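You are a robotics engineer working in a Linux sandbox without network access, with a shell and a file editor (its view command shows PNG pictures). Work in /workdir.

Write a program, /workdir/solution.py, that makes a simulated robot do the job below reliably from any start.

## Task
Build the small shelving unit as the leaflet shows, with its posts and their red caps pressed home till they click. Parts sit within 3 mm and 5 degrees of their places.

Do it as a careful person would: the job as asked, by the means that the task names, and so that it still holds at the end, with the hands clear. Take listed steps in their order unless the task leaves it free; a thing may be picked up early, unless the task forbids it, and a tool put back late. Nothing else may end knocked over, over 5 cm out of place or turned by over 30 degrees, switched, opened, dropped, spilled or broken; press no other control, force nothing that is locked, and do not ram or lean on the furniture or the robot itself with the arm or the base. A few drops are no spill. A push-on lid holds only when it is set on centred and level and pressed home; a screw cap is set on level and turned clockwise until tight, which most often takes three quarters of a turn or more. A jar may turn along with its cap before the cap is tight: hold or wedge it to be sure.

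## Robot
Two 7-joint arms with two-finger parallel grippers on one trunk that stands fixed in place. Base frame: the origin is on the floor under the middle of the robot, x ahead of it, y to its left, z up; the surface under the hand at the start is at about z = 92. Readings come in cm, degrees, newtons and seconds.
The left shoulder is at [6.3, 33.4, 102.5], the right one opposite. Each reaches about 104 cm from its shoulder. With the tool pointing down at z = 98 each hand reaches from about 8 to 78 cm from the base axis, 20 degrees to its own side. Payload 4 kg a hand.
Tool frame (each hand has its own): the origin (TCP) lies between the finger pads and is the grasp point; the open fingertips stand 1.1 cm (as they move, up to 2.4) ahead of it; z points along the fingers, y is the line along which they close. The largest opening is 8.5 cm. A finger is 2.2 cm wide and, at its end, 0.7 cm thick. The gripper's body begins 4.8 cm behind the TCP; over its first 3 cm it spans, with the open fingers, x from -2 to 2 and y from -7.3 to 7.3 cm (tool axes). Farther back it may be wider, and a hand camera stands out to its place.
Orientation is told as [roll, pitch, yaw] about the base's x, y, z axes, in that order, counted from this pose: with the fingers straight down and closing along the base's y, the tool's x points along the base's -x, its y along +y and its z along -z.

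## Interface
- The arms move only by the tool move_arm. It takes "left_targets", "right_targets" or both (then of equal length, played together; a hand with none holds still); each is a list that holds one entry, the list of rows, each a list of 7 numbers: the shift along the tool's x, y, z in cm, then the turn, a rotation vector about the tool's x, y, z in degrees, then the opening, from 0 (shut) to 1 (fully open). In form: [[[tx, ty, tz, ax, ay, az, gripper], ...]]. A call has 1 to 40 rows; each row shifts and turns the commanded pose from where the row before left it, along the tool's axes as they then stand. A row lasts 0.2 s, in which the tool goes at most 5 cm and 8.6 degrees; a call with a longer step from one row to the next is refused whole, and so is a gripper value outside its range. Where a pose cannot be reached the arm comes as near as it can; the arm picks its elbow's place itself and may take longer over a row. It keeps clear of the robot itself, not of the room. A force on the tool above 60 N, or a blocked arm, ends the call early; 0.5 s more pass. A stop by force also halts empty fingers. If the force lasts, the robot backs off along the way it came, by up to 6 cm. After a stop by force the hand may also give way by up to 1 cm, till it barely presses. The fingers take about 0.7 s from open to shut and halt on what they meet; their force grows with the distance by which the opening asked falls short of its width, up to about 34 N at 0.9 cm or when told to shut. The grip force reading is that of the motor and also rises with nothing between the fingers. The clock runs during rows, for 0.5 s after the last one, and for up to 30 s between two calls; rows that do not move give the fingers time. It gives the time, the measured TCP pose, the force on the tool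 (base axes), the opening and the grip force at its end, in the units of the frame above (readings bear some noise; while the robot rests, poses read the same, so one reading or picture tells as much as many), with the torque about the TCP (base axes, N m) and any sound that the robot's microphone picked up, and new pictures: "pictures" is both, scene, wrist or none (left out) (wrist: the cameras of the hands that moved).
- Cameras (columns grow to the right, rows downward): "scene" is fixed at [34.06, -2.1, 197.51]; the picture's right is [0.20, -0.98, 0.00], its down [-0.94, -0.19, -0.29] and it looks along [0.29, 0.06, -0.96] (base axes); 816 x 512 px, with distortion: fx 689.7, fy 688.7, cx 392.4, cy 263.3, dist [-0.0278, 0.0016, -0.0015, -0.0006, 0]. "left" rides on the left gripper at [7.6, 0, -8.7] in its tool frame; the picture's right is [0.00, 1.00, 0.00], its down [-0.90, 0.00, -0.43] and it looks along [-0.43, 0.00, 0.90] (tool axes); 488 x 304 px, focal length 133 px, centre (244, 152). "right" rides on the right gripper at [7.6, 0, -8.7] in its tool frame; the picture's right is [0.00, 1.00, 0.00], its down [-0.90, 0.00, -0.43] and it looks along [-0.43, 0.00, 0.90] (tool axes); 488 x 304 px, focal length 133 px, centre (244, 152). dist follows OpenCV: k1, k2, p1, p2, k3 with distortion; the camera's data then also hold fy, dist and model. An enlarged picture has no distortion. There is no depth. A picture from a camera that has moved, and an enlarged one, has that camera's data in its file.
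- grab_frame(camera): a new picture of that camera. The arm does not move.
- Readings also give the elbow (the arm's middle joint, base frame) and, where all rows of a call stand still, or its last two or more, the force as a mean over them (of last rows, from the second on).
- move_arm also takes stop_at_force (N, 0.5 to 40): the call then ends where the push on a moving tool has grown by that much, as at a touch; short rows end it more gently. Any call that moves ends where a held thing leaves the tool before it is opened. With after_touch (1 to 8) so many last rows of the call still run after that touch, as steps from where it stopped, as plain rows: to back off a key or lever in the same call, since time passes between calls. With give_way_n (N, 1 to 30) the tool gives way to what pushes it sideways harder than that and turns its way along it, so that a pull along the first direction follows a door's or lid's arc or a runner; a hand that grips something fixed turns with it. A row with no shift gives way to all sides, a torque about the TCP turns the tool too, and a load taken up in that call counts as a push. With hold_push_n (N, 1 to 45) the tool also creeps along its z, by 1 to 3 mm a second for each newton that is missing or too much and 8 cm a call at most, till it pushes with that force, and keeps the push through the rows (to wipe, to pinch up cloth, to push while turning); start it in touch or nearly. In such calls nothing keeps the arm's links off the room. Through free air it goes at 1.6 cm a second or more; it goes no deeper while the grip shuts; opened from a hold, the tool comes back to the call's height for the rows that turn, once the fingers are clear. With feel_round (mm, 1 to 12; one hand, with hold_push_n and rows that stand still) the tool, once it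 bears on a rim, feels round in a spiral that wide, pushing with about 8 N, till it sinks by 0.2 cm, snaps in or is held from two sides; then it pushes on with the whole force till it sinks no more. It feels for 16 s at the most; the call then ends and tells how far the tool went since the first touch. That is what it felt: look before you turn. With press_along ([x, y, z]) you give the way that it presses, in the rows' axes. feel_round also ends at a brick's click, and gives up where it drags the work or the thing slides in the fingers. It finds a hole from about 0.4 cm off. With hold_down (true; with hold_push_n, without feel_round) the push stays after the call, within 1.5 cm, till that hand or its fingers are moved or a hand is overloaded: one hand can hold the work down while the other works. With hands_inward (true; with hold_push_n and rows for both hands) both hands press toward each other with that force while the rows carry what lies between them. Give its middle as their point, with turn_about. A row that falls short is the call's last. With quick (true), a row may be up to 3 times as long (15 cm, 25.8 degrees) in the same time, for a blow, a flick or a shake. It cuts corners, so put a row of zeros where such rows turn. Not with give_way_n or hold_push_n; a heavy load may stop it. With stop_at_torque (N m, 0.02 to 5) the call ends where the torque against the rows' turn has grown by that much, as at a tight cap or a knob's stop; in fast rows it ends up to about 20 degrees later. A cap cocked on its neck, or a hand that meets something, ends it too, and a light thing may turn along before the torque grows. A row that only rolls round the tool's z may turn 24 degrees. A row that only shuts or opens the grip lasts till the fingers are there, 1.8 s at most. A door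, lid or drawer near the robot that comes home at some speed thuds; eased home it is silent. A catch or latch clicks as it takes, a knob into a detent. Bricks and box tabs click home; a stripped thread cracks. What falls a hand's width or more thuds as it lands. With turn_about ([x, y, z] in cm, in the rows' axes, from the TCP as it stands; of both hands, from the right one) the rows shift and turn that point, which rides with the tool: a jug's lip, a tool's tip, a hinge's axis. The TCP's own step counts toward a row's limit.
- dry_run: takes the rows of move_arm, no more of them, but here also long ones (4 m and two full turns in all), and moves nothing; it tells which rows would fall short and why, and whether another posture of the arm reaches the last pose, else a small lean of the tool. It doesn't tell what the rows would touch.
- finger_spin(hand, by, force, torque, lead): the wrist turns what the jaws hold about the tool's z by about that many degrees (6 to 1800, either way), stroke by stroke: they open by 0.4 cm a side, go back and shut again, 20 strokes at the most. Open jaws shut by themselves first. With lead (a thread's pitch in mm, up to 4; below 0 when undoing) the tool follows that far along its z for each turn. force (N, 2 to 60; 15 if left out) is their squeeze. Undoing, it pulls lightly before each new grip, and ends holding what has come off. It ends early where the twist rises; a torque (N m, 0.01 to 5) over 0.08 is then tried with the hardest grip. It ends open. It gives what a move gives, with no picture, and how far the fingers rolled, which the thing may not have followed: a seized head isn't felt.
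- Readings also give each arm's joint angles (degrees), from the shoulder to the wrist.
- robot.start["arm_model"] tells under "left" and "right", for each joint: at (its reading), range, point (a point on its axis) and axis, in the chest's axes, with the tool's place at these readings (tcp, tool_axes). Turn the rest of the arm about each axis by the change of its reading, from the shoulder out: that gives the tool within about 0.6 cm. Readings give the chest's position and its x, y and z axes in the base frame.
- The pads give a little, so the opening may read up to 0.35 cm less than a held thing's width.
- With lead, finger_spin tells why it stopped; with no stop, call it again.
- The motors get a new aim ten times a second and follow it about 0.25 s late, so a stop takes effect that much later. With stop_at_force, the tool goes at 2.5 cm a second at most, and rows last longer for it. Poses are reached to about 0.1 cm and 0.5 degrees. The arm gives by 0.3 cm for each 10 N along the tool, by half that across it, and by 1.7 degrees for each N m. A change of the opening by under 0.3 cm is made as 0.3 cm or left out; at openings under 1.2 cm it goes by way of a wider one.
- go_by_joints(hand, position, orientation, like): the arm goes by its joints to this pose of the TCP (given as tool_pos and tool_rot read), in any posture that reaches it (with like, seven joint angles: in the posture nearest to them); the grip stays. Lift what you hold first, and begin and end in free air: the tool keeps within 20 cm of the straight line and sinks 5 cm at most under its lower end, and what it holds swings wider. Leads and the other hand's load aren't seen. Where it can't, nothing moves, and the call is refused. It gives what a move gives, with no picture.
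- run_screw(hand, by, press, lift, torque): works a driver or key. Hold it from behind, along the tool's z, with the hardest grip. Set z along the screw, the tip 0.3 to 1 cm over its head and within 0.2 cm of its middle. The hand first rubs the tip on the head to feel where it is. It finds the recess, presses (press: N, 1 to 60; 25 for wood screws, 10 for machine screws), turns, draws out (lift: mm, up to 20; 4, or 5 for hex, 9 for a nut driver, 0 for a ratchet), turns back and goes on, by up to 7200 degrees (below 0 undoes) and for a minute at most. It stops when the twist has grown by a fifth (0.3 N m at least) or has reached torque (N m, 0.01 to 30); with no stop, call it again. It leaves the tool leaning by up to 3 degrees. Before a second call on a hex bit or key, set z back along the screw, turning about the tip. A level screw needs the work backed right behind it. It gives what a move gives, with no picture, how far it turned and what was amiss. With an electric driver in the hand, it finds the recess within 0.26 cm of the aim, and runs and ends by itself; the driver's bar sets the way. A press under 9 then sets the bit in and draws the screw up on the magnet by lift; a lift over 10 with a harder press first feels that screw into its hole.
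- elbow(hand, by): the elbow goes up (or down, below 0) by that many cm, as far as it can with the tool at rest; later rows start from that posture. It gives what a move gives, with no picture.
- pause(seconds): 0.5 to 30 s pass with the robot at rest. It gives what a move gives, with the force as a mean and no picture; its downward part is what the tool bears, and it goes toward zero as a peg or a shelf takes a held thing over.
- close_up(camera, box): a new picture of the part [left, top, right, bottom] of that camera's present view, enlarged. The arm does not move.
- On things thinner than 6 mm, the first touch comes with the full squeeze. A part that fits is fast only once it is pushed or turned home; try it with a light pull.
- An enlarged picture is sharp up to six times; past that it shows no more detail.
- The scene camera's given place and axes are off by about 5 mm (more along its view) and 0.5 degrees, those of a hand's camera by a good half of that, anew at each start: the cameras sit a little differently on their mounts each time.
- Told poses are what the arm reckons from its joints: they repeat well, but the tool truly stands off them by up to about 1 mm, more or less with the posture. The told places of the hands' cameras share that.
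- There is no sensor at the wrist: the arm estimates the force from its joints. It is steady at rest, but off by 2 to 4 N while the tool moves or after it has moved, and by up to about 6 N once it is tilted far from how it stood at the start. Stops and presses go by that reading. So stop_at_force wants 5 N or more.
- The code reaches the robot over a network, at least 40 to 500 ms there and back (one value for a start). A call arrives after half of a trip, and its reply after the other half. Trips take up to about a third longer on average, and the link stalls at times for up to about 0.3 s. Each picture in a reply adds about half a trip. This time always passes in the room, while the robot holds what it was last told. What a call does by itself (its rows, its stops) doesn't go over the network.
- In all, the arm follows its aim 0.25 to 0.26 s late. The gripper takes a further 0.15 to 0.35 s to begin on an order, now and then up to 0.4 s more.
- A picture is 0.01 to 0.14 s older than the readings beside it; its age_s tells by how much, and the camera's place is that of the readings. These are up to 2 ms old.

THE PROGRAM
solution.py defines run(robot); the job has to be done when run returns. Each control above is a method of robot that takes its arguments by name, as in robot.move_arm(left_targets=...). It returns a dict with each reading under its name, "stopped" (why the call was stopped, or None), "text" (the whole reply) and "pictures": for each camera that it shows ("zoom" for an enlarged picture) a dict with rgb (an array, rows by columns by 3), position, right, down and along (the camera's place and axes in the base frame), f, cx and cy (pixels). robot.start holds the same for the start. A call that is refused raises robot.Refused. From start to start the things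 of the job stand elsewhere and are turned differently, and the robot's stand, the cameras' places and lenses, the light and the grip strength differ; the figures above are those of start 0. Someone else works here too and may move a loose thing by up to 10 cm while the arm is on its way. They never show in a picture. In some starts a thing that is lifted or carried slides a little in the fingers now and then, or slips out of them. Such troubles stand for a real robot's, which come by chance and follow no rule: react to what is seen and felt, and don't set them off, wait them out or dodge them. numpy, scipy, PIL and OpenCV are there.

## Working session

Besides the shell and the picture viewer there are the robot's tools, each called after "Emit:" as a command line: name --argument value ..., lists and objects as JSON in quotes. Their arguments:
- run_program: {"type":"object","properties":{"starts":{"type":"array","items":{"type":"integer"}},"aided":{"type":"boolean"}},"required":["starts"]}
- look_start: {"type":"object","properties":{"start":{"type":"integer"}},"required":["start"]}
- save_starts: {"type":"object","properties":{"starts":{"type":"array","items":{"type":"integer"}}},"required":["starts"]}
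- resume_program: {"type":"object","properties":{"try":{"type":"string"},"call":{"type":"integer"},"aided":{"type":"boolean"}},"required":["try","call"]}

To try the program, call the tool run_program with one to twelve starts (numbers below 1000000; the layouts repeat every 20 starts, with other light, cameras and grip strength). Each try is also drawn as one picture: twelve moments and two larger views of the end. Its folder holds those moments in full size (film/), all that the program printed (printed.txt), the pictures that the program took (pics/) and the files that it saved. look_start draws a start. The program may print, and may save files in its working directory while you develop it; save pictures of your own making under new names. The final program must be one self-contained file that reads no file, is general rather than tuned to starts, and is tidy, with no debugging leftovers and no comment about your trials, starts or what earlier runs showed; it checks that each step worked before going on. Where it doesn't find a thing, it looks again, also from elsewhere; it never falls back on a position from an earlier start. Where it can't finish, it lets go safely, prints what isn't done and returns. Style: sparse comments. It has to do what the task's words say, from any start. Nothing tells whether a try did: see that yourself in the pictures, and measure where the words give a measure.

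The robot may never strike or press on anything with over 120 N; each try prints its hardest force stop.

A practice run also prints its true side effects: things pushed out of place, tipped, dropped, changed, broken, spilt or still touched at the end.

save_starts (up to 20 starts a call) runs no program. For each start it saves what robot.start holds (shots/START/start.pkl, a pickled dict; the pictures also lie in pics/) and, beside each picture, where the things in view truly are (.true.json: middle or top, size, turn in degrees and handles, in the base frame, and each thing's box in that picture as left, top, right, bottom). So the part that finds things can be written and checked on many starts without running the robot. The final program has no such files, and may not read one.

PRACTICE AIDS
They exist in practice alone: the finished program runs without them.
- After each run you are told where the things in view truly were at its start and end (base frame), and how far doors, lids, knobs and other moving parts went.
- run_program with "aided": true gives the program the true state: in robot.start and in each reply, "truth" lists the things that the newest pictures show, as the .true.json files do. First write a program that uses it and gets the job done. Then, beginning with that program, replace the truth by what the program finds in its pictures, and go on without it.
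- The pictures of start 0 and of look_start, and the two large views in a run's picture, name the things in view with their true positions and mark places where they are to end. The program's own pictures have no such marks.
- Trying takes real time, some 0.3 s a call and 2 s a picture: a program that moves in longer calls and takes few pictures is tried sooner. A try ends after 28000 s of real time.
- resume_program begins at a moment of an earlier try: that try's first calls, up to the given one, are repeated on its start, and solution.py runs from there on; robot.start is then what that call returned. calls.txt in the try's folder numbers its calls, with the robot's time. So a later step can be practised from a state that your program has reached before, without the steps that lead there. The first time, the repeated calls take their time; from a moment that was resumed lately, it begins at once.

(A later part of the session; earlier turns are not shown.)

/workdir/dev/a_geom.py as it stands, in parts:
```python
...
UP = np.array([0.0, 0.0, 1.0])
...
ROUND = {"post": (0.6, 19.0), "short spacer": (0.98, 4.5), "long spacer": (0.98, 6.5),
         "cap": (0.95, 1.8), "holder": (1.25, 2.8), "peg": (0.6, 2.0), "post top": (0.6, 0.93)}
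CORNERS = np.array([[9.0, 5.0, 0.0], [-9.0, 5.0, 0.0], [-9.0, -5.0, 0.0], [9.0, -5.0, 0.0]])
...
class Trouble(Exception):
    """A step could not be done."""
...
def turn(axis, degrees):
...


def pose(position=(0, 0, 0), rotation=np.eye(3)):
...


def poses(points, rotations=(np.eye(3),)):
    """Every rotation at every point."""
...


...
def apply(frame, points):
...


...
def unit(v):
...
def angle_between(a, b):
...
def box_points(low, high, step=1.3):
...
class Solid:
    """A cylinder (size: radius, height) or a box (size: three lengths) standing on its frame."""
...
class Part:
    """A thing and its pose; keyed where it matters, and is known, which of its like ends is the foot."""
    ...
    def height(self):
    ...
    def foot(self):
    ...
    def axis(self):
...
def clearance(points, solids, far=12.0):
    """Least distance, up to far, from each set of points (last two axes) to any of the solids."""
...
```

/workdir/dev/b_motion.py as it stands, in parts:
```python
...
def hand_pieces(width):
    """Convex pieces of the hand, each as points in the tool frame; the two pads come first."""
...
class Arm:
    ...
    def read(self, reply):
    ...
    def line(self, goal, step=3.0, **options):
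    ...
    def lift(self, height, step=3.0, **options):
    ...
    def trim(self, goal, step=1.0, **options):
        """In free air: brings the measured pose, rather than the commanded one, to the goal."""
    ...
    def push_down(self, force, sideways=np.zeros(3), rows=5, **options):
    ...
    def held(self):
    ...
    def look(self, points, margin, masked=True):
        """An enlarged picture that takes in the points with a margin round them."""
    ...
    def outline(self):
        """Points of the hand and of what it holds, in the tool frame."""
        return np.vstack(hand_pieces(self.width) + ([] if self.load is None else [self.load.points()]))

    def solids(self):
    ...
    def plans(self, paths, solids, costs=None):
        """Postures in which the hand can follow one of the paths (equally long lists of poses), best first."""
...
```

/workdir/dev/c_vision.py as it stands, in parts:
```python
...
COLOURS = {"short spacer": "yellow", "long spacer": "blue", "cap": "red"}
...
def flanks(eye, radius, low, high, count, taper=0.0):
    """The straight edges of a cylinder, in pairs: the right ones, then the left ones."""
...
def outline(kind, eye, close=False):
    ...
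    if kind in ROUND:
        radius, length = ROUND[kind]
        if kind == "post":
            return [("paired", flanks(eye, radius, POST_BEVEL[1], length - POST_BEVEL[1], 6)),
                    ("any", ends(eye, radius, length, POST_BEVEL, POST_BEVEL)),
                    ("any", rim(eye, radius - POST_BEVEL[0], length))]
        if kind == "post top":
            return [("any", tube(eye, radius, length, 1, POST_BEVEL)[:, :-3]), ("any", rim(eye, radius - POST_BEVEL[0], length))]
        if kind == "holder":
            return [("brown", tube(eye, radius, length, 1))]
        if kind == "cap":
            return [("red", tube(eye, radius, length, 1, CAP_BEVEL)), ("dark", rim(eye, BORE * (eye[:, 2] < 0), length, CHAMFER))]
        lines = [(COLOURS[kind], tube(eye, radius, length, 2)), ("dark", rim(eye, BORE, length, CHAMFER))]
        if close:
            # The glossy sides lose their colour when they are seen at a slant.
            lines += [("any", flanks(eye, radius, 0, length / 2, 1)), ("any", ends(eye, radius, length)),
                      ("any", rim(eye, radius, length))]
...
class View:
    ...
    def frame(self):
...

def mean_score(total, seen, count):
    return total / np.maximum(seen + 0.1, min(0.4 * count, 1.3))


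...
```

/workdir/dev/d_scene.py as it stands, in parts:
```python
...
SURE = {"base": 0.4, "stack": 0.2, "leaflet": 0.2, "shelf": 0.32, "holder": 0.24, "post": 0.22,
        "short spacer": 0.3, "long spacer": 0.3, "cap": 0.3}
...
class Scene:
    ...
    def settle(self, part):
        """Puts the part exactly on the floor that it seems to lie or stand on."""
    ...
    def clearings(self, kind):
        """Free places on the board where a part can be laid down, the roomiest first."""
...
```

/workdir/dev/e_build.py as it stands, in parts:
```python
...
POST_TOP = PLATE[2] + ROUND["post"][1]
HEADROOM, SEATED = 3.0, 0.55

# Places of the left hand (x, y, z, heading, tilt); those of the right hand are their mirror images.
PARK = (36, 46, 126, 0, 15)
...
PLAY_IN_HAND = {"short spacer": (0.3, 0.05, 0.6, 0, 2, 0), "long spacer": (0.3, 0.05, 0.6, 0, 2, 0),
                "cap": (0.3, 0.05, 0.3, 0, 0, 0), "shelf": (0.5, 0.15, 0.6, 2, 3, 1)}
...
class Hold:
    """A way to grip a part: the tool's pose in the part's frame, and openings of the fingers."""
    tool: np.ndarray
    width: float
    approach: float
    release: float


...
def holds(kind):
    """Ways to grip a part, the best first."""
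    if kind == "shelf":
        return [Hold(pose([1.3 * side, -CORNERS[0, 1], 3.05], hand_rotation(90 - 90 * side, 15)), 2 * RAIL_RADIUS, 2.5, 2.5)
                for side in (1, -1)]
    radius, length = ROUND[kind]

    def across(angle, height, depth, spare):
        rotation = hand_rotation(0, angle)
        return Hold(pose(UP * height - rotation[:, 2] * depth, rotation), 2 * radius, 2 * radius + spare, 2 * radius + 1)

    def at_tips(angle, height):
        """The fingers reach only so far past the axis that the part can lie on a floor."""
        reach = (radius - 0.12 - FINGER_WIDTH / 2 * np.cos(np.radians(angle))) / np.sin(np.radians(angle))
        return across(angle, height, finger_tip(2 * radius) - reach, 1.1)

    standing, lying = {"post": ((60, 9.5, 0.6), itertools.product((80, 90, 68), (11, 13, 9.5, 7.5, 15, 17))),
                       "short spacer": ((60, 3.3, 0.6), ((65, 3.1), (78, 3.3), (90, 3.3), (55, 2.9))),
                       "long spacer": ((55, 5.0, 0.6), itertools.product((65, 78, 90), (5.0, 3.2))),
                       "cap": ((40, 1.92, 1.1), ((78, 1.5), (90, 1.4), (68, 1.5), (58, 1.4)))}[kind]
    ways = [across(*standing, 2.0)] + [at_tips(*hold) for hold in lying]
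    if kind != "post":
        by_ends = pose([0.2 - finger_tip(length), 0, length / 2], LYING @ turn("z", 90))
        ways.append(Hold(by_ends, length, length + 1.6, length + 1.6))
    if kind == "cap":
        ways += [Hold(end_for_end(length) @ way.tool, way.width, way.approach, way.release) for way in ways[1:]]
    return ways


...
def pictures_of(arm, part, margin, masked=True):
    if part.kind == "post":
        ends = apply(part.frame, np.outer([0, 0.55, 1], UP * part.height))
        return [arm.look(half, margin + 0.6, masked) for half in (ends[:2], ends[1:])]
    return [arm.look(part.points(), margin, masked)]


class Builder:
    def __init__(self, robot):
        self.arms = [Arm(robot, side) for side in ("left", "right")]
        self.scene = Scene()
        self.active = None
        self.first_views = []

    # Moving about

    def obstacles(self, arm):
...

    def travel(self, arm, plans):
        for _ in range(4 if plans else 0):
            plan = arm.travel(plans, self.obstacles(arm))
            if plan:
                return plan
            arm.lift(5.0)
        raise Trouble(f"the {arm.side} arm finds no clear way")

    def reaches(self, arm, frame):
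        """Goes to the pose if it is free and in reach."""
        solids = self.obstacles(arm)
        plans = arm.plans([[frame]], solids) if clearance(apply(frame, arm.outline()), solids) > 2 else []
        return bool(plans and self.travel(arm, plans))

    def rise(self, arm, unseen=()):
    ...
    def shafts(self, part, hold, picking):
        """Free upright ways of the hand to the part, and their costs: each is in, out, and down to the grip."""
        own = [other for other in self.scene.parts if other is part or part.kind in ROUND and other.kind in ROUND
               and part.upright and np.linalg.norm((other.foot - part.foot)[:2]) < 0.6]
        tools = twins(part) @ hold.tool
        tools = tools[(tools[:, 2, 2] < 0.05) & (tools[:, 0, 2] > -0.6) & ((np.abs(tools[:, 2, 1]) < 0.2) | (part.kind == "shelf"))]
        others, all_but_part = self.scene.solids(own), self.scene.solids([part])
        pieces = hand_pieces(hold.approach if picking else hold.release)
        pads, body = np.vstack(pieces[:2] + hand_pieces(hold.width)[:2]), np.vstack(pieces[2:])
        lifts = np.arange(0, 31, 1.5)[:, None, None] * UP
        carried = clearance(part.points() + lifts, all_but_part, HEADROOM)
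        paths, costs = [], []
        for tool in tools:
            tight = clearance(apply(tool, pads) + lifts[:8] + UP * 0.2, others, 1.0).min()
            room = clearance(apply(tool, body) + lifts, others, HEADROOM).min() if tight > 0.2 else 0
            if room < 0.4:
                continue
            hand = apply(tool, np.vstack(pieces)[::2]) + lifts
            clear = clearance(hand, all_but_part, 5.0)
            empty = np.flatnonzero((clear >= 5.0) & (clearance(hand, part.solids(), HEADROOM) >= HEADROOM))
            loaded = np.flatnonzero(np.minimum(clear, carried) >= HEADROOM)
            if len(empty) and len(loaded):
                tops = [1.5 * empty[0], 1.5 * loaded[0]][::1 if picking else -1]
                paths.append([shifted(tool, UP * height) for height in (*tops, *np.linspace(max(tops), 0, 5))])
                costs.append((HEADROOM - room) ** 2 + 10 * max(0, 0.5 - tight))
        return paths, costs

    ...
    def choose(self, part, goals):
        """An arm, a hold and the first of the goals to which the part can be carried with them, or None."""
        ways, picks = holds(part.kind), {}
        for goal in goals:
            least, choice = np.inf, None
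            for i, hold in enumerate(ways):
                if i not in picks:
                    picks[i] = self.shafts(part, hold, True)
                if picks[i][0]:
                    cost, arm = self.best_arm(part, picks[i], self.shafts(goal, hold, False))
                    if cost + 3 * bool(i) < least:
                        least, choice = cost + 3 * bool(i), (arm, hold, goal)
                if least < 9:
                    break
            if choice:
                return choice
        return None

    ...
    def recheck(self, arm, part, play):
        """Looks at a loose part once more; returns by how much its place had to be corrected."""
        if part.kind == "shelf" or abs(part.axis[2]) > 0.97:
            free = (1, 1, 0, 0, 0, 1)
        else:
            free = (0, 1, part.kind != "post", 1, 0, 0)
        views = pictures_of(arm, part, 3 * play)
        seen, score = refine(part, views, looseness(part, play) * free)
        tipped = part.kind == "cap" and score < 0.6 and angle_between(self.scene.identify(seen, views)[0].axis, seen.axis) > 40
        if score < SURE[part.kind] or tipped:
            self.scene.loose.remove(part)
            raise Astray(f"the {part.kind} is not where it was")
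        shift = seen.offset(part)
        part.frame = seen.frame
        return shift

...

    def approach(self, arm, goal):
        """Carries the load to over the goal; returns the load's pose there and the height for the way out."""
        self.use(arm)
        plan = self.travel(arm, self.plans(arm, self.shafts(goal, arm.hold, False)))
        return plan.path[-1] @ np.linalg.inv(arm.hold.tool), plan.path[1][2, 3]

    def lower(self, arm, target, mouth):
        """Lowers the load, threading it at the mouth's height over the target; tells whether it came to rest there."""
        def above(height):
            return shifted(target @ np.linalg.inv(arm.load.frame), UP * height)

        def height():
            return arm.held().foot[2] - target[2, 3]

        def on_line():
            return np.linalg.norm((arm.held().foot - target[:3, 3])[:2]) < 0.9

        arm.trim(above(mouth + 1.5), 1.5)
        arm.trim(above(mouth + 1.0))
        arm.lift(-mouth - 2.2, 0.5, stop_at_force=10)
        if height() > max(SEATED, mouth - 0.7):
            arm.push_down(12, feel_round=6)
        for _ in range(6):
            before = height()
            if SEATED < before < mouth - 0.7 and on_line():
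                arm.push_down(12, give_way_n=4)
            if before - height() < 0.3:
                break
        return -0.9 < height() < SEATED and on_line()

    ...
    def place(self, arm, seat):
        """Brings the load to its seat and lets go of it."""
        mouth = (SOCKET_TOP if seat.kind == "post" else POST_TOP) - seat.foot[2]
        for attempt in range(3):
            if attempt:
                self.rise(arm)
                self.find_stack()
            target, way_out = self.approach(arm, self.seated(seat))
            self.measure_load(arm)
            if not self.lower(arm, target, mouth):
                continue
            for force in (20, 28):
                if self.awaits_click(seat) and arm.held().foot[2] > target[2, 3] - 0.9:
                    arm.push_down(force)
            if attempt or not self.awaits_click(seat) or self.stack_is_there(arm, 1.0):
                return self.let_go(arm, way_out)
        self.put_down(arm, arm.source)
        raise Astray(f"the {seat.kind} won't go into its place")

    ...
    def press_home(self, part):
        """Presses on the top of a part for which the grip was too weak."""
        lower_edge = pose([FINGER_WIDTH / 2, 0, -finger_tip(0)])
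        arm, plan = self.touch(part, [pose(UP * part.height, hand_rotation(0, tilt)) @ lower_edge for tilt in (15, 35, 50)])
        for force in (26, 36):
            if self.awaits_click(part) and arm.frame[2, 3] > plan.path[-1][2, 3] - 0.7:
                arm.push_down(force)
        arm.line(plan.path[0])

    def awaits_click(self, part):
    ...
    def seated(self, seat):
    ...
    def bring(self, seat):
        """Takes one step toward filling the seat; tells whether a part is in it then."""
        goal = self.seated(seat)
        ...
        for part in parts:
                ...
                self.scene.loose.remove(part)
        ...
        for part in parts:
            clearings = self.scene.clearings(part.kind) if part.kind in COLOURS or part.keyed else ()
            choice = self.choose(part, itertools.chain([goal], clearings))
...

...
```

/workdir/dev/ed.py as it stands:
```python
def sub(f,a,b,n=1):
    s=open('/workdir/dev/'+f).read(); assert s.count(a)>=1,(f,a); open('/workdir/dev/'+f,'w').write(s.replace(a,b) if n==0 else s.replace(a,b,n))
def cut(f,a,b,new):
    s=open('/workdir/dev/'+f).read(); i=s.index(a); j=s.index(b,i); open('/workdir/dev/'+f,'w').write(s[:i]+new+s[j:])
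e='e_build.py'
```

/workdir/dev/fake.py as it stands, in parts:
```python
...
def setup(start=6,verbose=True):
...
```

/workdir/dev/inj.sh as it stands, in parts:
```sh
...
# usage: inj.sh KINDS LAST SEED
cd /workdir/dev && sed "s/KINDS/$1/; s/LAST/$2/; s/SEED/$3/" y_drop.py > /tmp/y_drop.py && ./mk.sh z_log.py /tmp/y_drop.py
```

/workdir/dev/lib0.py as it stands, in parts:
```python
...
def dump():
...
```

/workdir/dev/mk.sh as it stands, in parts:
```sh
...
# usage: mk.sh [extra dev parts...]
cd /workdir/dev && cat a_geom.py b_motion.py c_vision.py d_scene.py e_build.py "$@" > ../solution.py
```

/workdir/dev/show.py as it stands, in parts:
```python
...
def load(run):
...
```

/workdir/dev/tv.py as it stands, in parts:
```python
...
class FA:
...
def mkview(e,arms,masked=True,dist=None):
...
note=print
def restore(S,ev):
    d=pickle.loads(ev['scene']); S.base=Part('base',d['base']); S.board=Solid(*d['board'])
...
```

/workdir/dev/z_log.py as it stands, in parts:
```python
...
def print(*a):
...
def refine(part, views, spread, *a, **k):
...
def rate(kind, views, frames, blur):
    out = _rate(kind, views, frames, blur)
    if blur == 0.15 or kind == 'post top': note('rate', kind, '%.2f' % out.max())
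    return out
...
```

View /workdir/runs/017_start47/film.png

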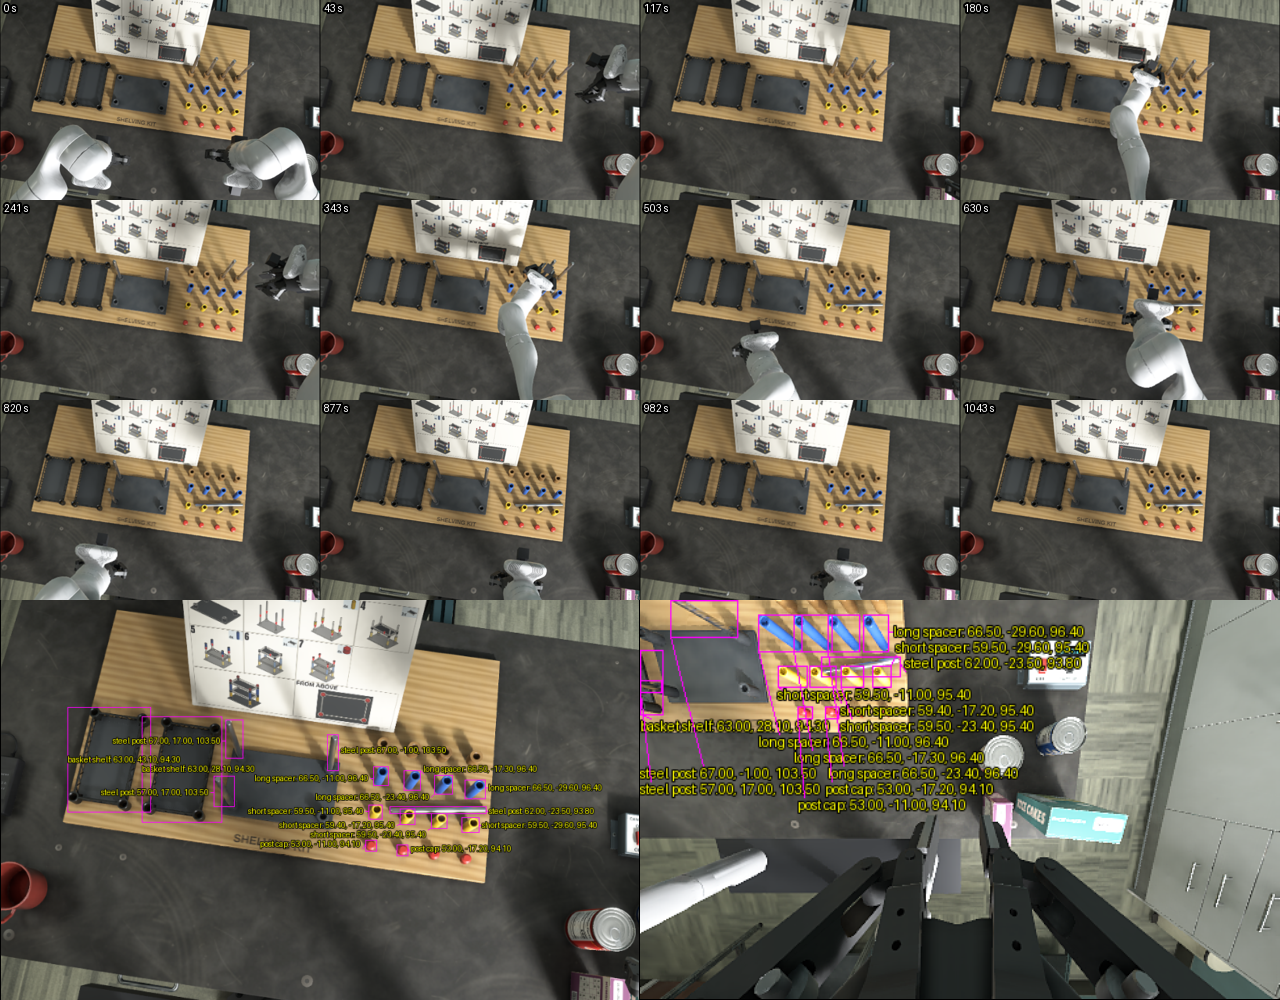

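```bash
cat > /tmp/t34.py <<'EOF'
exec(open('/workdir/dev/tv.py').read())
import glob,os
out=[]
for run in sorted(glob.glob('/workdir/runs/01[5-9]_*'))+sorted(glob.glob('/workdir/runs/014_*')):
    D=load(os.path.basename(run))
    for e in D['log']:
        sd=e['camera']; st=e['state']
        if sd=='scene' or not e['truth'] or not 1.05<st[sd+'_grip_width']<1.3 or st[sd+'_gripper_force']<10: continue
        T=[t for t in e['truth'] if t['name']=='steel post' and np.hypot(*(np.array(t['centre'])-st[sd+'_tool_pos'])[:2])<3 and t['tilt'] in(0,1,2,178,179,180) and t['centre'][2]>106]
        if T: e=dict(e); e['true']=T[0]['centre']; e['mount']=D['mounts'][sd]; e['run']=os.path.basename(run); del e['truth']; out.append(e)
pickle.dump(out,open('/tmp/tops.pkl','wb')); print(len(out))
EOF
cat > /tmp/t35.py <<'EOF'
exec(open('/workdir/dev/tv.py').read())
E=pickle.load(open('/tmp/tops.pkl','rb'))
ROUND['shaft']=(0.6,1.2)
_o=outline
def outline(kind,eye,close=False):
    return [("any",flanks(eye,0.6,0,1.2,1))] if kind=='shaft' else _o(kind,eye,close)
res=[]
for e in E:
    a=FA(e['camera']); a.mount=e['mount']; v=mkview(e,{a.side:a},False,10)
    z=v.tool[:3,2]; h=unit(z*(1,1,0)); Rm=np.array([h,np.cross(UP,h),UP]).T
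    tilt=angle_between(z,-UP)
    d=0.52 if tilt<65 and tilt>55 else 2.02 if tilt<85 else 1.87
    xy=v.tool[:3,3]+h*d
    top=pose([xy[0],xy[1],e['true'][2]+9.5-0.93],Rm)
    ys=np.arange(-0.2,0.21,0.04); zs=np.arange(-4.4,3.0,0.04)
    F=top@poses(np.array([[0,y,s] for y in ys for s in zs]))
    A=rate('post top',[v],F,0.02).reshape(len(ys),-1); Bq=rate('shaft',[v],F,0.02).reshape(len(ys),-1)
    res.append((e['run'],e['n'],round(tilt),A,Bq)); v.maps={}
pickle.dump(res,open('/tmp/topres.pkl','wb'))
EOF
cat > /tmp/t36.py <<'EOF'
import pickle,numpy as np
res=pickle.load(open('/tmp/topres.pkl','rb')); zs=np.arange(-4.4,3.0,0.04)
def sh(B,d): return np.roll(B,-int(round(d/0.04)),1)
win=(zs>-3)&(zs<1.5)
for name,f in dict(top=lambda A,B:A, m5=lambda A,B:A-0.5*sh(B,1.05), m7=lambda A,B:A-0.7*sh(B,1.05), m1=lambda A,B:A-sh(B,1.05), m5b=lambda A,B:A-0.5*sh(B,1.05)+0.5*sh(B,-1.2), m5b3=lambda A,B:A-0.5*sh(B,1.05)+0.3*sh(B,-1.2), m3b3=lambda A,B:A-0.3*sh(B,1.05)+0.3*sh(B,-1.2), m7b5=lambda A,B:A-0.7*sh(B,1.05)+0.5*sh(B,-1.2)).items():
    err=[];mar=[];bad=[]
    for run,n,tilt,A,B in res:
        S=f(A,B).max(0); z=zs[win][np.argmax(S[win])]; err.append(z); mar.append(S[np.abs(zs)<0.4].max()-S[win&(np.abs(zs)>0.6)].max())
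        if abs(z)>0.4: bad.append((run[-7:],n,tilt,round(float(z),2)))
    err=np.array(err); print(name,len(err),'sd %.2f'%err[np.abs(err)<0.4].std(),'margin pct',np.percentile(mar,[5,10,50]).round(2),bad)
EOF
cd /tmp; export OMP_NUM_THREADS=1 OPENBLAS_NUM_THREADS=1; timeout 200 python t34.py; timeout 300 python t35.py; python t36.py
```

```text
165
top 165 sd 0.10 margin pct [-0.01  0.    0.07] [('start42', 159, 80, 1.24), ('start42', 181, 80, 1.16), ('start43', 141, 80, 1.0), ('start43', 162, 80, 0.96), ('start42', 137, 80, -0.48), ('start42', 346, 90, -1.4), ('start44', 143, 80, 1.36), ('start47', 65, 60, 1.04), ('start30', 56, 60, -3.0), ('start30', 79, 60, -3.0), ('start30', 105, 60, -3.0), ('start30', 132, 60, -3.0), ('start31', 56, 60, -3.0), ('start31', 79, 60, -3.0), ('start31', 105, 60, -3.0), ('start31', 132, 60, -3.0), ('start32', 56, 60, -3.0), ('start32', 79, 60, -3.0), ('start32', 105, 60, -3.0), ('start32', 132, 60, -3.0), ('start32', 138, 61, -3.0), ('start32', 157, 60, -3.0), ('start32', 163, 58, -3.0), ('start32', 164, 58, -0.56), ('start32', 180, 60, -3.0), ('start32', 181, 60, -3.0), ('start33', 56, 60, -3.0), ('start33', 79, 60, -3.0), ('start33', 105, 60, -3.0), ('start33', 132, 60, -3.0), ('start33', 138, 59, -3.0), ('start33', 157, 60, -3.0), ('start33', 180, 60, -3.0), ('start33', 181, 60, -3.0), ('start34', 56, 60, -3.0), ('start34', 62, 60, -3.0), ('start34', 83, 60, -3.0), ('start34', 108, 60, -3.0), ('start34', 114, 58, -3.0), ('start34', 140, 60, -3.0), ('start34', 167, 60, -3.0), ('start35', 56, 60, -3.0), ('start35', 79, 60, -3.0), ('start35', 87, 62, -3.0), ('start35', 114, 60, -3.0), ('start35', 141, 60, -3.0), ('start36', 56, 60, -3.0), ('start36', 79, 60, -3.0), ('start36', 105, 60, -3.0), ('start36', 132, 60, -3.0), ('start37', 56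, 60, -3.0), ('start37', 79, 60, -3.0), ('start37', 105, 60, -3.0), ('start37', 132, 60, -3.0), ('start37', 138, 60, -3.0), ('start37', 157, 60, -3.0), ('start37', 163, 59, -3.0), ('start37', 180, 60, -3.0), ('start37', 181, 60, -2.64), ('start38', 56, 60, -3.0), ('start38', 80, 60, -3.0), ('start38', 107, 60, -3.0), ('start38', 134, 60, -3.0), ('start39', 56, 60, -3.0), ('start39', 80, 60, -3.0), ('start39', 106, 60, -3.0), ('start39', 133, 60, -3.0)]
m5 165 sd 0.12 margin pct [-0.04  0.    0.08] [('start42', 159, 80, 1.24), ('start42', 181, 80, 1.16), ('start43', 120, 80, 1.04), ('start43', 141, 80, 1.04), ('start43', 162, 80, 0.96), ('start45', 206, 60, 1.16), ('start42', 137, 80, -0.44), ('start42', 346, 90, -1.2), ('start44', 141, 80, 1.08), ('start44', 143, 80, 1.36), ('start47', 65, 60, 1.04), ('start47', 156, 60, 0.68), ('start30', 56, 60, -3.0), ('start30', 79, 60, -3.0), ('start30', 105, 60, -3.0), ('start30', 132, 60, -3.0), ('start31', 56, 60, -3.0), ('start31', 79, 60, -3.0), ('start31', 105, 60, -3.0), ('start31', 132, 60, -3.0), ('start32', 56, 60, -3.0), ('start32', 79, 60, -3.0), ('start32', 105, 60, -3.0), ('start32', 132, 60, -3.0), ('start32', 138, 61, -3.0), ('start32', 157, 60, -3.0), ('start32', 163, 58, -3.0), ('start32', 164, 58, -0.56), ('start32', 180, 60, -3.0), ('start32', 181, 60, -3.0), ('start33', 56, 60, -3.0), ('start33', 79, 60, -3.0), ('start33', 105, 60, -3.0), ('start33', 132, 60, -3.0), ('start33', 138, 59, -3.0), ('start33', 157, 60, -3.0), ('start33', 180, 60, -3.0), ('start33', 181, 60, -3.0), ('start34', 56, 60, -3.0), ('start34', 62, 60, -3.0), ('start34', 83, 60, -3.0), ('start34', 108, 60, -3.0), ('start34', 114, 58, -3.0), ('start34', 140, 60, -3.0), ('start34', 167, 60, -3.0), ('start35', 56, 60, -3.0), ('start35', 79, 60,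 -3.0), ('start35', 87, 62, -3.0), ('start35', 114, 60, -3.0), ('start35', 141, 60, -3.0), ('start36', 56, 60, -3.0), ('start36', 79, 60, -3.0), ('start36', 105, 60, -3.0), ('start36', 132, 60, -3.0), ('start37', 56, 60, -3.0), ('start37', 79, 60, -3.0), ('start37', 105, 60, -3.0), ('start37', 132, 60, -3.0), ('start37', 138, 60, -3.0), ('start37', 157, 60, -3.0), ('start37', 163, 59, -3.0), ('start37', 180, 60, -3.0), ('start37', 181, 60, -0.96), ('start38', 56, 60, -3.0), ('start38', 80, 60, -3.0), ('start38', 107, 60, -3.0), ('start38', 134, 60, -3.0), ('start39', 56, 60, -3.0), ('start39', 80, 60, -3.0), ('start39', 106, 60, -3.0), ('start39', 133, 60, -3.0)]
m7 165 sd 0.12 margin pct [-0.04  0.    0.06] [('start42', 159, 80, 1.24), ('start42', 181, 80, 1.16), ('start43', 120, 80, 1.04), ('start43', 141, 80, 1.04), ('start43', 162, 80, 0.96), ('start45', 181, 60, 1.16), ('start45', 206, 60, 1.16), ('start42', 137, 80, -0.44), ('start44', 141, 80, 1.08), ('start44', 143, 80, 1.36), ('start47', 65, 60, 1.04), ('start47', 156, 60, 0.68), ('start30', 56, 60, -3.0), ('start30', 79, 60, -3.0), ('start30', 105, 60, -3.0), ('start30', 132, 60, -3.0), ('start31', 56, 60, -3.0), ('start31', 79, 60, -3.0), ('start31', 105, 60, -3.0), ('start31', 132, 60, -3.0), ('start32', 56, 60, -3.0), ('start32', 79, 60, -3.0), ('start32', 105, 60, -3.0), ('start32', 132, 60, -3.0), ('start32', 138, 61, -3.0), ('start32', 157, 60, -3.0), ('start32', 163, 58, -3.0), ('start32', 164, 58, -0.56), ('start32', 180, 60, -3.0), ('start32', 181, 60, -3.0), ('start33', 56, 60, -3.0), ('start33', 79, 60, -3.0), ('start33', 105, 60, -3.0), ('start33', 132, 60, -3.0), ('start33', 138, 59, -3.0), ('start33', 157, 60, -3.0), ('start33', 180, 60, -3.0), ('start33', 181, 60, -3.0), ('start34', 56, 60, -3.0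), ('start34', 62, 60, -3.0), ('start34', 83, 60, -3.0), ('start34', 108, 60, -3.0), ('start34', 114, 58, -3.0), ('start34', 140, 60, -3.0), ('start34', 167, 60, -3.0), ('start35', 56, 60, -3.0), ('start35', 79, 60, -3.0), ('start35', 87, 62, -3.0), ('start35', 114, 60, -3.0), ('start35', 115, 60, 1.24), ('start35', 141, 60, -3.0), ('start36', 56, 60, -3.0), ('start36', 79, 60, -3.0), ('start36', 105, 60, -3.0), ('start36', 132, 60, -3.0), ('start37', 56, 60, -3.0), ('start37', 79, 60, -3.0), ('start37', 105, 60, -3.0), ('start37', 132, 60, -3.0), ('start37', 138, 60, -3.0), ('start37', 157, 60, -3.0), ('start37', 163, 59, -3.0), ('start37', 180, 60, -3.0), ('start37', 181, 60, -0.96), ('start38', 56, 60, -3.0), ('start38', 80, 60, -3.0), ('start38', 107, 60, -3.0), ('start38', 134, 60, -3.0), ('start39', 56, 60, -3.0), ('start39', 80, 60, -3.0), ('start39', 106, 60, -3.0), ('start39', 133, 60, -3.0)]
m1 165 sd 0.13 margin pct [-0.05 -0.    0.04] [('start40', 86, 60, -0.48), ('start42', 159, 80, 1.24), ('start42', 181, 80, 1.16), ('start43', 120, 80, 1.04), ('start43', 141, 80, 1.4), ('start43', 162, 80, 1.32), ('start45', 181, 60, 1.16), ('start45', 206, 60, 1.16), ('start42', 137, 80, -0.44), ('start44', 141, 80, 1.08), ('start44', 143, 80, 1.36), ('start44', 298, 60, 1.44), ('start47', 65, 60, 1.04), ('start47', 156, 60, 0.68), ('start30', 56, 60, -3.0), ('start30', 79, 60, -3.0), ('start30', 105, 60, -3.0), ('start30', 132, 60, -3.0), ('start31', 56, 60, -3.0), ('start31', 79, 60, -3.0), ('start31', 105, 60, -3.0), ('start31', 132, 60, -3.0), ('start32', 56, 60, -3.0), ('start32', 79, 60, -3.0), ('start32', 80, 60, 0.8), ('start32', 105, 60, -3.0), ('start32', 132, 60, -3.0), ('start32', 138, 61, -3.0), ('start32', 157, 60, -3.0), ('start32', 163, 58, -3.0), ('start32',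 164, 58, -0.56), ('start32', 180, 60, -3.0), ('start32', 181, 60, -3.0), ('start33', 56, 60, -3.0), ('start33', 79, 60, -3.0), ('start33', 105, 60, -3.0), ('start33', 132, 60, -3.0), ('start33', 138, 59, -3.0), ('start33', 157, 60, -3.0), ('start33', 180, 60, -3.0), ('start33', 181, 60, -3.0), ('start34', 56, 60, -3.0), ('start34', 62, 60, -3.0), ('start34', 83, 60, -3.0), ('start34', 108, 60, -3.0), ('start34', 114, 58, -3.0), ('start34', 140, 60, -3.0), ('start34', 167, 60, -3.0), ('start35', 56, 60, -3.0), ('start35', 79, 60, -3.0), ('start35', 87, 62, -3.0), ('start35', 114, 60, -3.0), ('start35', 115, 60, 1.24), ('start35', 141, 60, -3.0), ('start36', 56, 60, -3.0), ('start36', 79, 60, -3.0), ('start36', 105, 60, -3.0), ('start36', 132, 60, -3.0), ('start37', 56, 60, -3.0), ('start37', 79, 60, -3.0), ('start37', 105, 60, -3.0), ('start37', 132, 60, -3.0), ('start37', 138, 60, -3.0), ('start37', 157, 60, -3.0), ('start37', 163, 59, -3.0), ('start37', 180, 60, -3.0), ('start37', 181, 60, -0.96), ('start38', 56, 60, -3.0), ('start38', 80, 60, -3.0), ('start38', 107, 60, -3.0), ('start38', 134, 60, -3.0), ('start39', 56, 60, -3.0), ('start39', 80, 60, -3.0), ('start39', 81, 60, 1.0), ('start39', 106, 60, -3.0), ('start39', 133, 60, -3.0)]
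m5b 165 sd 0.10 margin pct [0.   0.   0.14] [('start44', 176, 80, -3.0), ('start42', 137, 80, -0.44), ('start42', 346, 90, -0.8), ('start30', 56, 60, -3.0), ('start30', 79, 60, -3.0), ('start30', 105, 60, -3.0), ('start30', 132, 60, -3.0), ('start31', 56, 60, -3.0), ('start31', 79, 60, -3.0), ('start31', 105, 60, -3.0), ('start31', 132, 60, -3.0), ('start32', 56, 60, -3.0), ('start32', 79, 60, -3.0), ('start32', 105, 60, -3.0), ('start32', 132, 60, -3.0), ('start32', 138, 61, -3.0), ('start32', 157, 60, -3.0), ('start32', 163, 58, -3.0), ('start32', 164, 58, -1.56), ('start32', 180, 60, -3.0), ('start32', 181, 60, -2.24), ('start33', 56, 60, -3.0), ('start33', 79, 60, -3.0), ('start33', 105, 60, -3.0), ('start33', 132, 60, -3.0), ('start33', 138, 59, -3.0), ('start33', 157, 60, -3.0), ('start33', 180, 60, -3.0), ('start33', 181, 60, -3.0), ('start34', 56, 60, -3.0), ('start34', 62, 60, -3.0), ('start34', 83, 60, -3.0), ('start34', 108, 60, -3.0), ('start34', 114, 58, -3.0), ('start34', 140, 60, -3.0), ('start34', 167, 60, -3.0), ('start35', 56, 60, -2.4), ('start35', 79, 60, -3.0), ('start35', 87, 62, -3.0), ('start35', 114, 60, -3.0), ('start35', 141, 60, -3.0), ('start36', 56, 60, -3.0), ('start36', 79, 60, -3.0), ('start36', 105, 60, -3.0), ('start36', 132, 60, -3.0), ('start37', 56, 60, -3.0), ('start37', 79, 60, -3.0), ('start37', 105, 60, -3.0), ('start37', 132, 60, -3.0), ('start37', 138, 60, -3.0), ('start37', 157, 60, -3.0), ('start37', 163, 59, -3.0), ('start37', 180, 60, -3.0), ('start37', 181, 60, -1.8), ('start38', 56, 60, -3.0), ('start38', 80, 60, -3.0), ('start38', 107, 60, -3.0), ('start38', 134, 60, -3.0), ('start39', 56, 60, -3.0), ('start39', 80, 60, -3.0), ('start39', 106, 60, -3.0), ('start39', 133, 60, -3.0)]
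m5b3 165 sd 0.10 margin pct [0.   0.   0.13] [('start42', 159, 80, 1.24), ('start42', 137, 80, -0.44), ('start42', 346, 90, -0.8), ('start30', 56, 60, -3.0), ('start30', 79, 60, -3.0), ('start30', 105, 60, -3.0), ('start30', 132, 60, -3.0), ('start31', 56, 60, -3.0), ('start31', 79, 60, -3.0), ('start31', 105, 60, -3.0), ('start31', 132, 60, -3.0), ('start32', 56, 60, -3.0), ('start32', 79, 60, -3.0), ('start32', 105, 60, -3.0), ('start32', 132, 60, -3.0), ('start32', 138, 61, -3.0), ('start32', 157, 60, -3.0), ('start32', 163, 58, -3.0), ('start32', 164, 58, -0.56), ('start32', 180, 60, -3.0), ('start32', 181, 60, -2.24), ('start33', 56, 60, -3.0), ('start33', 79, 60, -3.0), ('start33', 105, 60, -3.0), ('start33', 132, 60, -3.0), ('start33', 138, 59, -3.0), ('start33', 157, 60, -3.0), ('start33', 180, 60, -3.0), ('start33', 181, 60, -3.0), ('start34', 56, 60, -3.0), ('start34', 62, 60, -3.0), ('start34', 83, 60, -3.0), ('start34', 108, 60, -3.0), ('start34', 114, 58, -3.0), ('start34', 140, 60, -3.0), ('start34', 167, 60, -3.0), ('start35', 56, 60, -2.4), ('start35', 79, 60, -3.0), ('start35', 87, 62, -3.0), ('start35', 114, 60, -3.0), ('start35', 141, 60, -3.0), ('start36', 56, 60, -3.0), ('start36', 79, 60, -3.0), ('start36', 105, 60, -3.0), ('start36', 132, 60, -3.0), ('start37', 56, 60, -3.0), ('start37', 79, 60, -3.0), ('start37', 105, 60, -3.0), ('start37', 132, 60, -3.0), ('start37', 138, 60, -3.0), ('start37', 157, 60, -3.0), ('start37', 163, 59, -3.0), ('start37', 180, 60, -3.0), ('start37', 181, 60, -1.96), ('start38', 56, 60, -3.0), ('start38', 80, 60, -3.0), ('start38', 107, 60, -3.0), ('start38', 134, 60, -3.0), ('start39', 56, 60, -3.0), ('start39', 80, 60, -3.0), ('start39', 106, 60, -3.0), ('start39', 133, 60, -3.0)]
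m3b3 165 sd 0.10 margin pct [0.   0.   0.13] [('start42', 159, 80, 1.24), ('start44', 176, 80, -3.0), ('start42', 137, 80, -0.44), ('start42', 346, 90, -0.8), ('start30', 56, 60, -3.0), ('start30', 79, 60, -3.0), ('start30', 105, 60, -3.0), ('start30', 132, 60, -3.0), ('start31', 56, 60, -3.0), ('start31', 79, 60, -3.0), ('start31', 105, 60, -3.0), ('start31', 132, 60, -3.0), ('start32', 56, 60, -3.0), ('start32', 79, 60, -3.0), ('start32', 105, 60, -3.0), ('start32', 132, 60, -3.0), ('start32', 138, 61, -3.0), ('start32', 157, 60, -3.0), ('start32', 163, 58, -3.0), ('start32', 164, 58, -0.56), ('start32', 180, 60, -3.0), ('start32', 181, 60, -2.24), ('start33', 56, 60, -3.0), ('start33', 79, 60, -3.0), ('start33', 105, 60, -3.0), ('start33', 132, 60, -3.0), ('start33', 138, 59, -3.0), ('start33', 157, 60, -3.0), ('start33', 180, 60, -3.0), ('start33', 181, 60, -3.0), ('start34', 56, 60, -3.0), ('start34', 62, 60, -3.0), ('start34', 83, 60, -3.0), ('start34', 108, 60, -3.0), ('start34', 114, 58, -3.0), ('start34', 140, 60, -3.0), ('start34', 167, 60, -3.0), ('start35', 56, 60, -2.4), ('start35', 79, 60, -3.0), ('start35', 87, 62, -3.0), ('start35', 114, 60, -3.0), ('start35', 141, 60, -3.0), ('start36', 56, 60, -3.0), ('start36', 79, 60, -3.0), ('start36', 105, 60, -3.0), ('start36', 132, 60, -3.0), ('start37', 56, 60, -3.0), ('start37', 79, 60, -3.0), ('start37', 105, 60, -3.0), ('start37', 132, 60, -3.0), ('start37', 138, 60, -3.0), ('start37', 157, 60, -3.0), ('start37', 163, 59, -3.0), ('start37', 180, 60, -3.0), ('start37', 181, 60, -1.96), ('start38', 56, 60, -3.0), ('start38', 80, 60, -3.0), ('start38', 107, 60, -3.0), ('start38', 134, 60, -3.0), ('start39', 56, 60, -3.0), ('start39', 80, 60, -3.0), ('start39', 106, 60, -3.0), ('start39', 133, 60, -3.0)]
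m7b5 165 sd 0.10 margin pct [0.   0.   0.14] [('start42', 159, 80, 1.24), ('start44', 176, 80, -3.0), ('start42', 137, 80, -0.44), ('start42', 346, 90, -0.8), ('start44', 298, 60, -0.44), ('start30', 56, 60, -3.0), ('start30', 79, 60, -3.0), ('start30', 105, 60, -3.0), ('start30', 132, 60, -3.0), ('start31', 56, 60, -3.0), ('start31', 79, 60, -3.0), ('start31', 105, 60, -3.0), ('start31', 132, 60, -3.0), ('start32', 56, 60, -3.0), ('start32', 79, 60, -3.0), ('start32', 105, 60, -3.0), ('start32', 132, 60, -3.0), ('start32', 138, 61, -3.0), ('start32', 157, 60, -3.0), ('start32', 163, 58, -3.0), ('start32', 164, 58, -1.56), ('start32', 180, 60, -3.0), ('start32', 181, 60, -2.24), ('start33', 56, 60, -3.0), ('start33', 79, 60, -3.0), ('start33', 105, 60, -3.0), ('start33', 132, 60, -3.0), ('start33', 138, 59, -3.0), ('start33', 157, 60, -3.0), ('start33', 180, 60, -3.0), ('start33', 181, 60, -3.0), ('start34', 56, 60, -3.0), ('start34', 62, 60, -3.0), ('start34', 83, 60, -3.0), ('start34', 108, 60, -3.0), ('start34', 114, 58, -3.0), ('start34', 140, 60, -3.0), ('start34', 167, 60, -3.0), ('start35', 56, 60, -2.4), ('start35', 79, 60, -3.0), ('start35', 87, 62, -3.0), ('start35', 114, 60, -3.0), ('start35', 141, 60, -3.0), ('start36', 56, 60, -3.0), ('start36', 79, 60, -3.0), ('start36', 105, 60, -3.0), ('start36', 132, 60, -3.0), ('start37', 56, 60, -3.0), ('start37', 79, 60, -3.0), ('start37', 105, 60, -3.0), ('start37', 132, 60, -3.0), ('start37', 138, 60, -3.0), ('start37', 157, 60, -3.0), ('start37', 163, 59, -3.0), ('start37', 180, 60, -3.0), ('start37', 181, 60, -1.8), ('start38', 56, 60, -3.0), ('start38', 80, 60, -3.0), ('start38', 107, 60, -3.0), ('start38', 134, 60, -3.0), ('start39', 56, 60, -3.0), ('start39', 80, 60, -3.0), ('start39', 106, 60, -3.0), ('start39',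 133, 60, -3.0)]
```

```bash
cd /workdir/runs; grep -l 'lost post' */printed.txt; grep -h -A1 'lost post' */printed.txt | cut -c1-250; cd ../dev; python - <<'EOF'
from ed import *
sub('a_geom.py','"post top": (0.6, 0.93)}','"post top": (0.6, 0.93),\n         "post shaft": (0.6, 1.2)}')
sub('c_vision.py','''        if kind == "holder":''','''        if kind == "post shaft":
            return [("any", flanks(eye, radius, 0, length, 1))]
        if kind == "holder":''')
sub('c_vision.py','''def mean_score(''','''def post_ends(view, frames):
    """For each pose of a post: how clearly its top shows, with a shaft below it and none above."""
    top = frames @ pose(UP * (ROUND["post"][1] - ROUND["post top"][1]))
    return sum(weight * rate(kind, [view], top @ pose(UP * z), 0.02)
               for kind, z, weight in (("post top", 0, 1), ("post shaft", -1.2, 0.5), ("post shaft", 1.05, -0.5)))


def mean_score(''')
cut(e,'''        if part.kind == "post":
            # Only its top''','''    def approach(''','''        if part.kind == "post":
            # Only its top shows well, so that is sought against two backgrounds. The socket takes out a slight lean.
            slides = box_points((0, -0.2, -3), (0, 0.2, 1.5), 0.04)
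            scores, start = -0.06 * np.abs(slides[:, 2]), arm.aim
            for angle in (5, 0):
                arm.line(start @ arm.load.frame @ pose(UP * angle / 5, turn("z", angle)) @ arm.hold.tool)
                view = arm.look(apply(arm.held().frame, np.outer([-4.5, 2], UP) + UP * part.height), 1.0, False)
                scores += post_ends(view, arm.held().frame @ poses(slides))
            arm.load.frame = arm.load.frame @ pose(slides[np.argmax(scores)] * UP)
        else:
            seen, score = refine(part, pictures_of(arm, part, 1.5, part.kind == "shelf"), PLAY_IN_HAND[part.kind], stiffness=0.004)
            if score > SURE[part.kind]:
                arm.load.frame = np.linalg.inv(arm.frame) @ seen.frame

''')
sub(e,'''        arm.trim(above(mouth + 1.5), 1.5)
        arm.trim(above(mouth + 1.0))
        arm.lift(-mouth - 2.2, 0.5, stop_at_force=10)
''','''        low, high = (-2.5, mouth - 0.7) if arm.load.kind == "post" else (-0.9, SEATED)
        arm.trim(above(mouth + 1.5), 1.5)
        arm.trim(above(mouth + 1.0))
        arm.lift(low - mouth - 1.3, 0.5, stop_at_force=10)
''')
sub(e,'return -0.9 < height() < SEATED and on_line()','return low < height() < high and on_line()')
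sub(e,'''            for force in (20, 28):
                if self.awaits_click(seat) and arm.held().foot[2] > target[2, 3] - 0.9:
                    arm.push_down(force)
''','''            self.press(arm, seat, (20, 28))
''')
sub(e,'''        for force in (26, 36):
            if self.awaits_click(part) and arm.frame[2, 3] > plan.path[-1][2, 3] - 0.7:
                arm.push_down(force)
        arm.line(plan.path[0])
''','''        if arm.stopped:
            self.press(arm, part, (24, 33))
        arm.line(plan.path[0])

    def press(self, arm, part, forces):
        """Ever harder till it clicks, unless the hand slides."""
        start = arm.frame[2, 3]
        for force in forces:
            if self.awaits_click(part) and arm.frame[2, 3] > start - 0.9:
                arm.push_down(force)
''')
sub(e,'''    def travel(self, arm, plans):
        for _ in range(4 if plans else 0):
            plan = arm.travel(plans, self.obstacles(arm))
            if plan:
                return plan
            arm.lift(5.0)
        raise Trouble(f"the {arm.side} arm finds no clear way")
''','''    def try_travel(self, arm, plans):
        for _ in range(4 if plans else 0):
            plan = arm.travel(plans, self.obstacles(arm))
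            if plan:
                return plan
            arm.lift(5.0)
        return None

    def travel(self, arm, plans):
        plan = self.try_travel(arm, plans)
        if plan is None:
            raise Trouble(f"the {arm.side} arm finds no clear way")
        return plan
''')
sub(e,'''        plans = arm.plans([[frame]], solids) if clearance(apply(frame, arm.outline()), solids) > 2 else []
        return bool(plans and self.travel(arm, plans))
''','''        free = clearance(apply(frame, arm.outline()), solids + [TRUNK]) > 2
        return bool(free and self.try_travel(arm, arm.plans([[frame]], solids)))
''')
sub(e,'''HEADROOM, SEATED = 3.0, 0.55
''','''HEADROOM, SEATED = 3.0, 0.55
TRUNK = Solid(pose(), (28, 48, 170))
''')
sub(e,'''    """A way to grip a part: the tool's pose in the part's frame, and openings of the fingers."""
    tool: np.ndarray
    width: float
    approach: float
    release: float
''','''    """A way to grip a part: the tool's pose in the part's frame, openings of the fingers, and how far it may sag."""
    tool: np.ndarray
    width: float
    approach: float
    release: float
    sag: float = 0.0

    def sweep(self, kind):
        """Points that the held part may take up, in the tool frame."""
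        points = Part(kind, np.linalg.inv(self.tool)).points()
        return np.vstack([points @ turn("y", angle).T for angle in np.arange(0, self.sag + 1, 20)])
''')
sub(e,'''        return Hold(pose(UP * height - rotation[:, 2] * depth, rotation), 2 * radius, 2 * radius + spare, 2 * radius + 1)
''','''        sag = angle if abs(height - length / 2) > 4 else 0
        return Hold(pose(UP * height - rotation[:, 2] * depth, rotation), 2 * radius, 2 * radius + spare, 2 * radius + 1, sag)
''')
sub(e,'''itertools.product((80, 90, 68), (11, 13, 9.5, 7.5, 15, 17))),''','''[*itertools.product((80, 86, 68, 56), (11, 9.5, 13, 7.5)),
                                                (80, 15), (80, 17.5), (60, 15), (60, 17.5), (40, 17.8)]),''')
sub(e,'(78, 3.3), (90, 3.3)','(78, 3.3), (86, 3.3)'); sub(e,'(65, 78, 90)','(65, 78, 86)'); sub(e,'(90, 1.4)','(86, 1.4)')
sub(e,'tools[:, 2, 2] < 0.05','tools[:, 2, 2] < 0.1')
sub(e,'''        carried = clearance(part.points() + lifts, all_but_part, HEADROOM)
''','')
sub(e,'''            loaded = np.flatnonzero(np.minimum(clear, carried) >= HEADROOM)
''','''            carried = clearance(apply(tool, hold.sweep(part.kind)) + lifts, all_but_part, HEADROOM)
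            loaded = np.flatnonzero(np.minimum(clear, carried) >= HEADROOM)
''')
sub('b_motion.py','''        return np.vstack(hand_pieces(self.width) + ([] if self.load is None else [self.load.points()]))
''','''        load = [] if self.load is None else [self.hold.sweep(self.load.kind) if self.hold.sag else self.load.points()]
        return np.vstack(hand_pieces(self.width) + load)
''')
sub(e,'''                if picks[i][0]:
''','''                if picks[i][0] and not (hold.sag and goal.upright):
''')
sub(e,'if part.kind in COLOURS or part.keyed else ()','if part.kind in ROUND else ()')
sub(e,'''        if part.kind == "shelf" or abs(part.axis[2]) > 0.97:
''','''        if part.keyed and part.axis[2] < -0.97:
            return 0
        if part.kind == "shelf" or abs(part.axis[2]) > 0.97:
''')
sub('z_log.py',"if blur == 0.15 or kind == 'post top':","if blur == 0.15:")
EOF
cat > /tmp/t33.py <<'EOF'
import sys; args=sys.argv[1:]; sys.argv=sys.argv[:1]; __name__='x'
exec(open('/workdir/dev/fake.py').read())
sys.path.insert(0,'/workdir/dev'); from show import load
src=open('/workdir/dev/tv.py').read(); exec(src[src.index('def restore'):])
R,B=setup(6,False)
h=holds('post')[-2]; print(h.sag, h.sweep('post').min(0), h.sweep('post').max(0))
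for run in args:
    D=load(run); seat=None
    for ev in D['events']:
        if ev['what']=='stock': seat=Part(ev['kind'],ev['seat']); continue
        part=Part(ev['kind'],ev['frame'])
        if part.upright: continue
        S=restore(B.scene,ev); part=S.settle(part); S.loose.append(part); goal=B.seated(seat); t=time.time()
        c=B.choose(part,itertools.chain([goal],S.clearings(part.kind)))
        print(run,part.middle,part.axis,'->',c and (c[0].side,c[1].tool[:3,3],c[1].tool[:3,2],c[2] is goal,c[2].middle,c[2].axis),round(time.time()-t))
EOF
cd /tmp; export OMP_NUM_THREADS=1 OPENBLAS_NUM_THREADS=1; timeout 550 python /tmp/t33.py 017_start47 017_start46 017_start42 017_start44 | cut -c1-250
```

```text
010_start1/printed.txt
011_start10/printed.txt
EVENT lost post 0 tool at [ 66.5  16.9 126. ] {'name': 'steel post', 'centre': [73.5, -17.2, 102.7], 'size': [1.2, 1.2, 19.0], 'yaw': -90.0, 'tilt': 0, 'foot_top_z': [93.2, 112.2]}
  #51 119s go r [73.03, -16.74, 126.04] [0.0, 60.0, 149.9] F [1.0, 0.8, 1.4] w 3.2 0.0 q [37, 31, 7, 54, 52, 69, -70] dq 1  
--
EVENT lost post 2 tool at [ 56.5  17.  126. ]
[([67.0, 17.0, 103.5], 0, -70.0), ([67.0, -1.0, 103.5], 0, -82.0), ([62.7, 7.5, 94.6], 90, 46.0), ([73.5, -29.6, 102.7], 0, -90.0)]
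60 [-15.5  -0.6  -0.3] [ 2.7  0.6 18.7]
017_start47 [ 62.1 -23.6  93.8] [ 0.2 -1.   0. ] -> None 3
017_start46 [72.7  3.5 94.4] [-0.4  0.9  0.1] -> ('left', array([-2. ,  0. , 11.4]), array([ 1. ,  0. , -0.2]), True, array([ 67. ,  17. , 103.5]), array([0., 0., 1.])) 1
017_start46 [61.2  1.2 94.6] [-0.8  0.6  0. ] -> ('left', array([-2.1,  0. , 11.9]), array([ 0.9,  0. , -0.4]), True, array([ 57. ,  17. , 103.5]), array([0., 0., 1.])) 6
017_start46 [ 65.  -18.7  96.1] [-0.6  0.8  0.3] -> ('right', array([-2.1,  0. , 13.9]), array([ 0.9,  0. , -0.4]), True, array([ 57. ,  -1. , 103.5]), array([0., 0., 1.])) 2
017_start42 [61.6 -3.6 94.8] [-0.7  0.7  0.1] -> ('right', array([-2. ,  0. , 11.4]), array([ 1. ,  0. , -0.2]), True, array([ 67. ,  17. , 103.6]), array([0., 0., 1.])) 1
017_start42 [62.3 -2.5 94.7] [-0.7  0.7  0. ] -> ('right', array([-2. ,  0. , 11.4]), array([ 1. ,  0. , -0.2]), True, array([ 67. ,  -1. , 103.6]), array([0., 0., 1.])) 1
017_start42 [30.3 -5.3 92.7] [ 0.7 -0.7  0. ] -> ('left', array([-2. ,  0. , 11.4]), array([ 1. ,  0. , -0.2]), True, array([ 57. ,  17. , 103.6]), array([0., 0., 1.])) 1
017_start44 [66.2 13.6 94.6] [ 0.5 -0.9  0. ] -> ('left', array([-2. ,  0. ,  9.9]), array([ 1. ,  0. , -0.2]), True, array([ 67. ,  17.1, 103.5]), array([0., 0., 1.])) 2
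017_start44 [59.1 21.9 96. ] [0.  1.  0.1] -> ('left', array([-2. ,  0. , 11.4]), array([ 1. ,  0. , -0.2]), True, array([ 57. ,  17.1, 103.5]), array([0., 0., 1.])) 1
```

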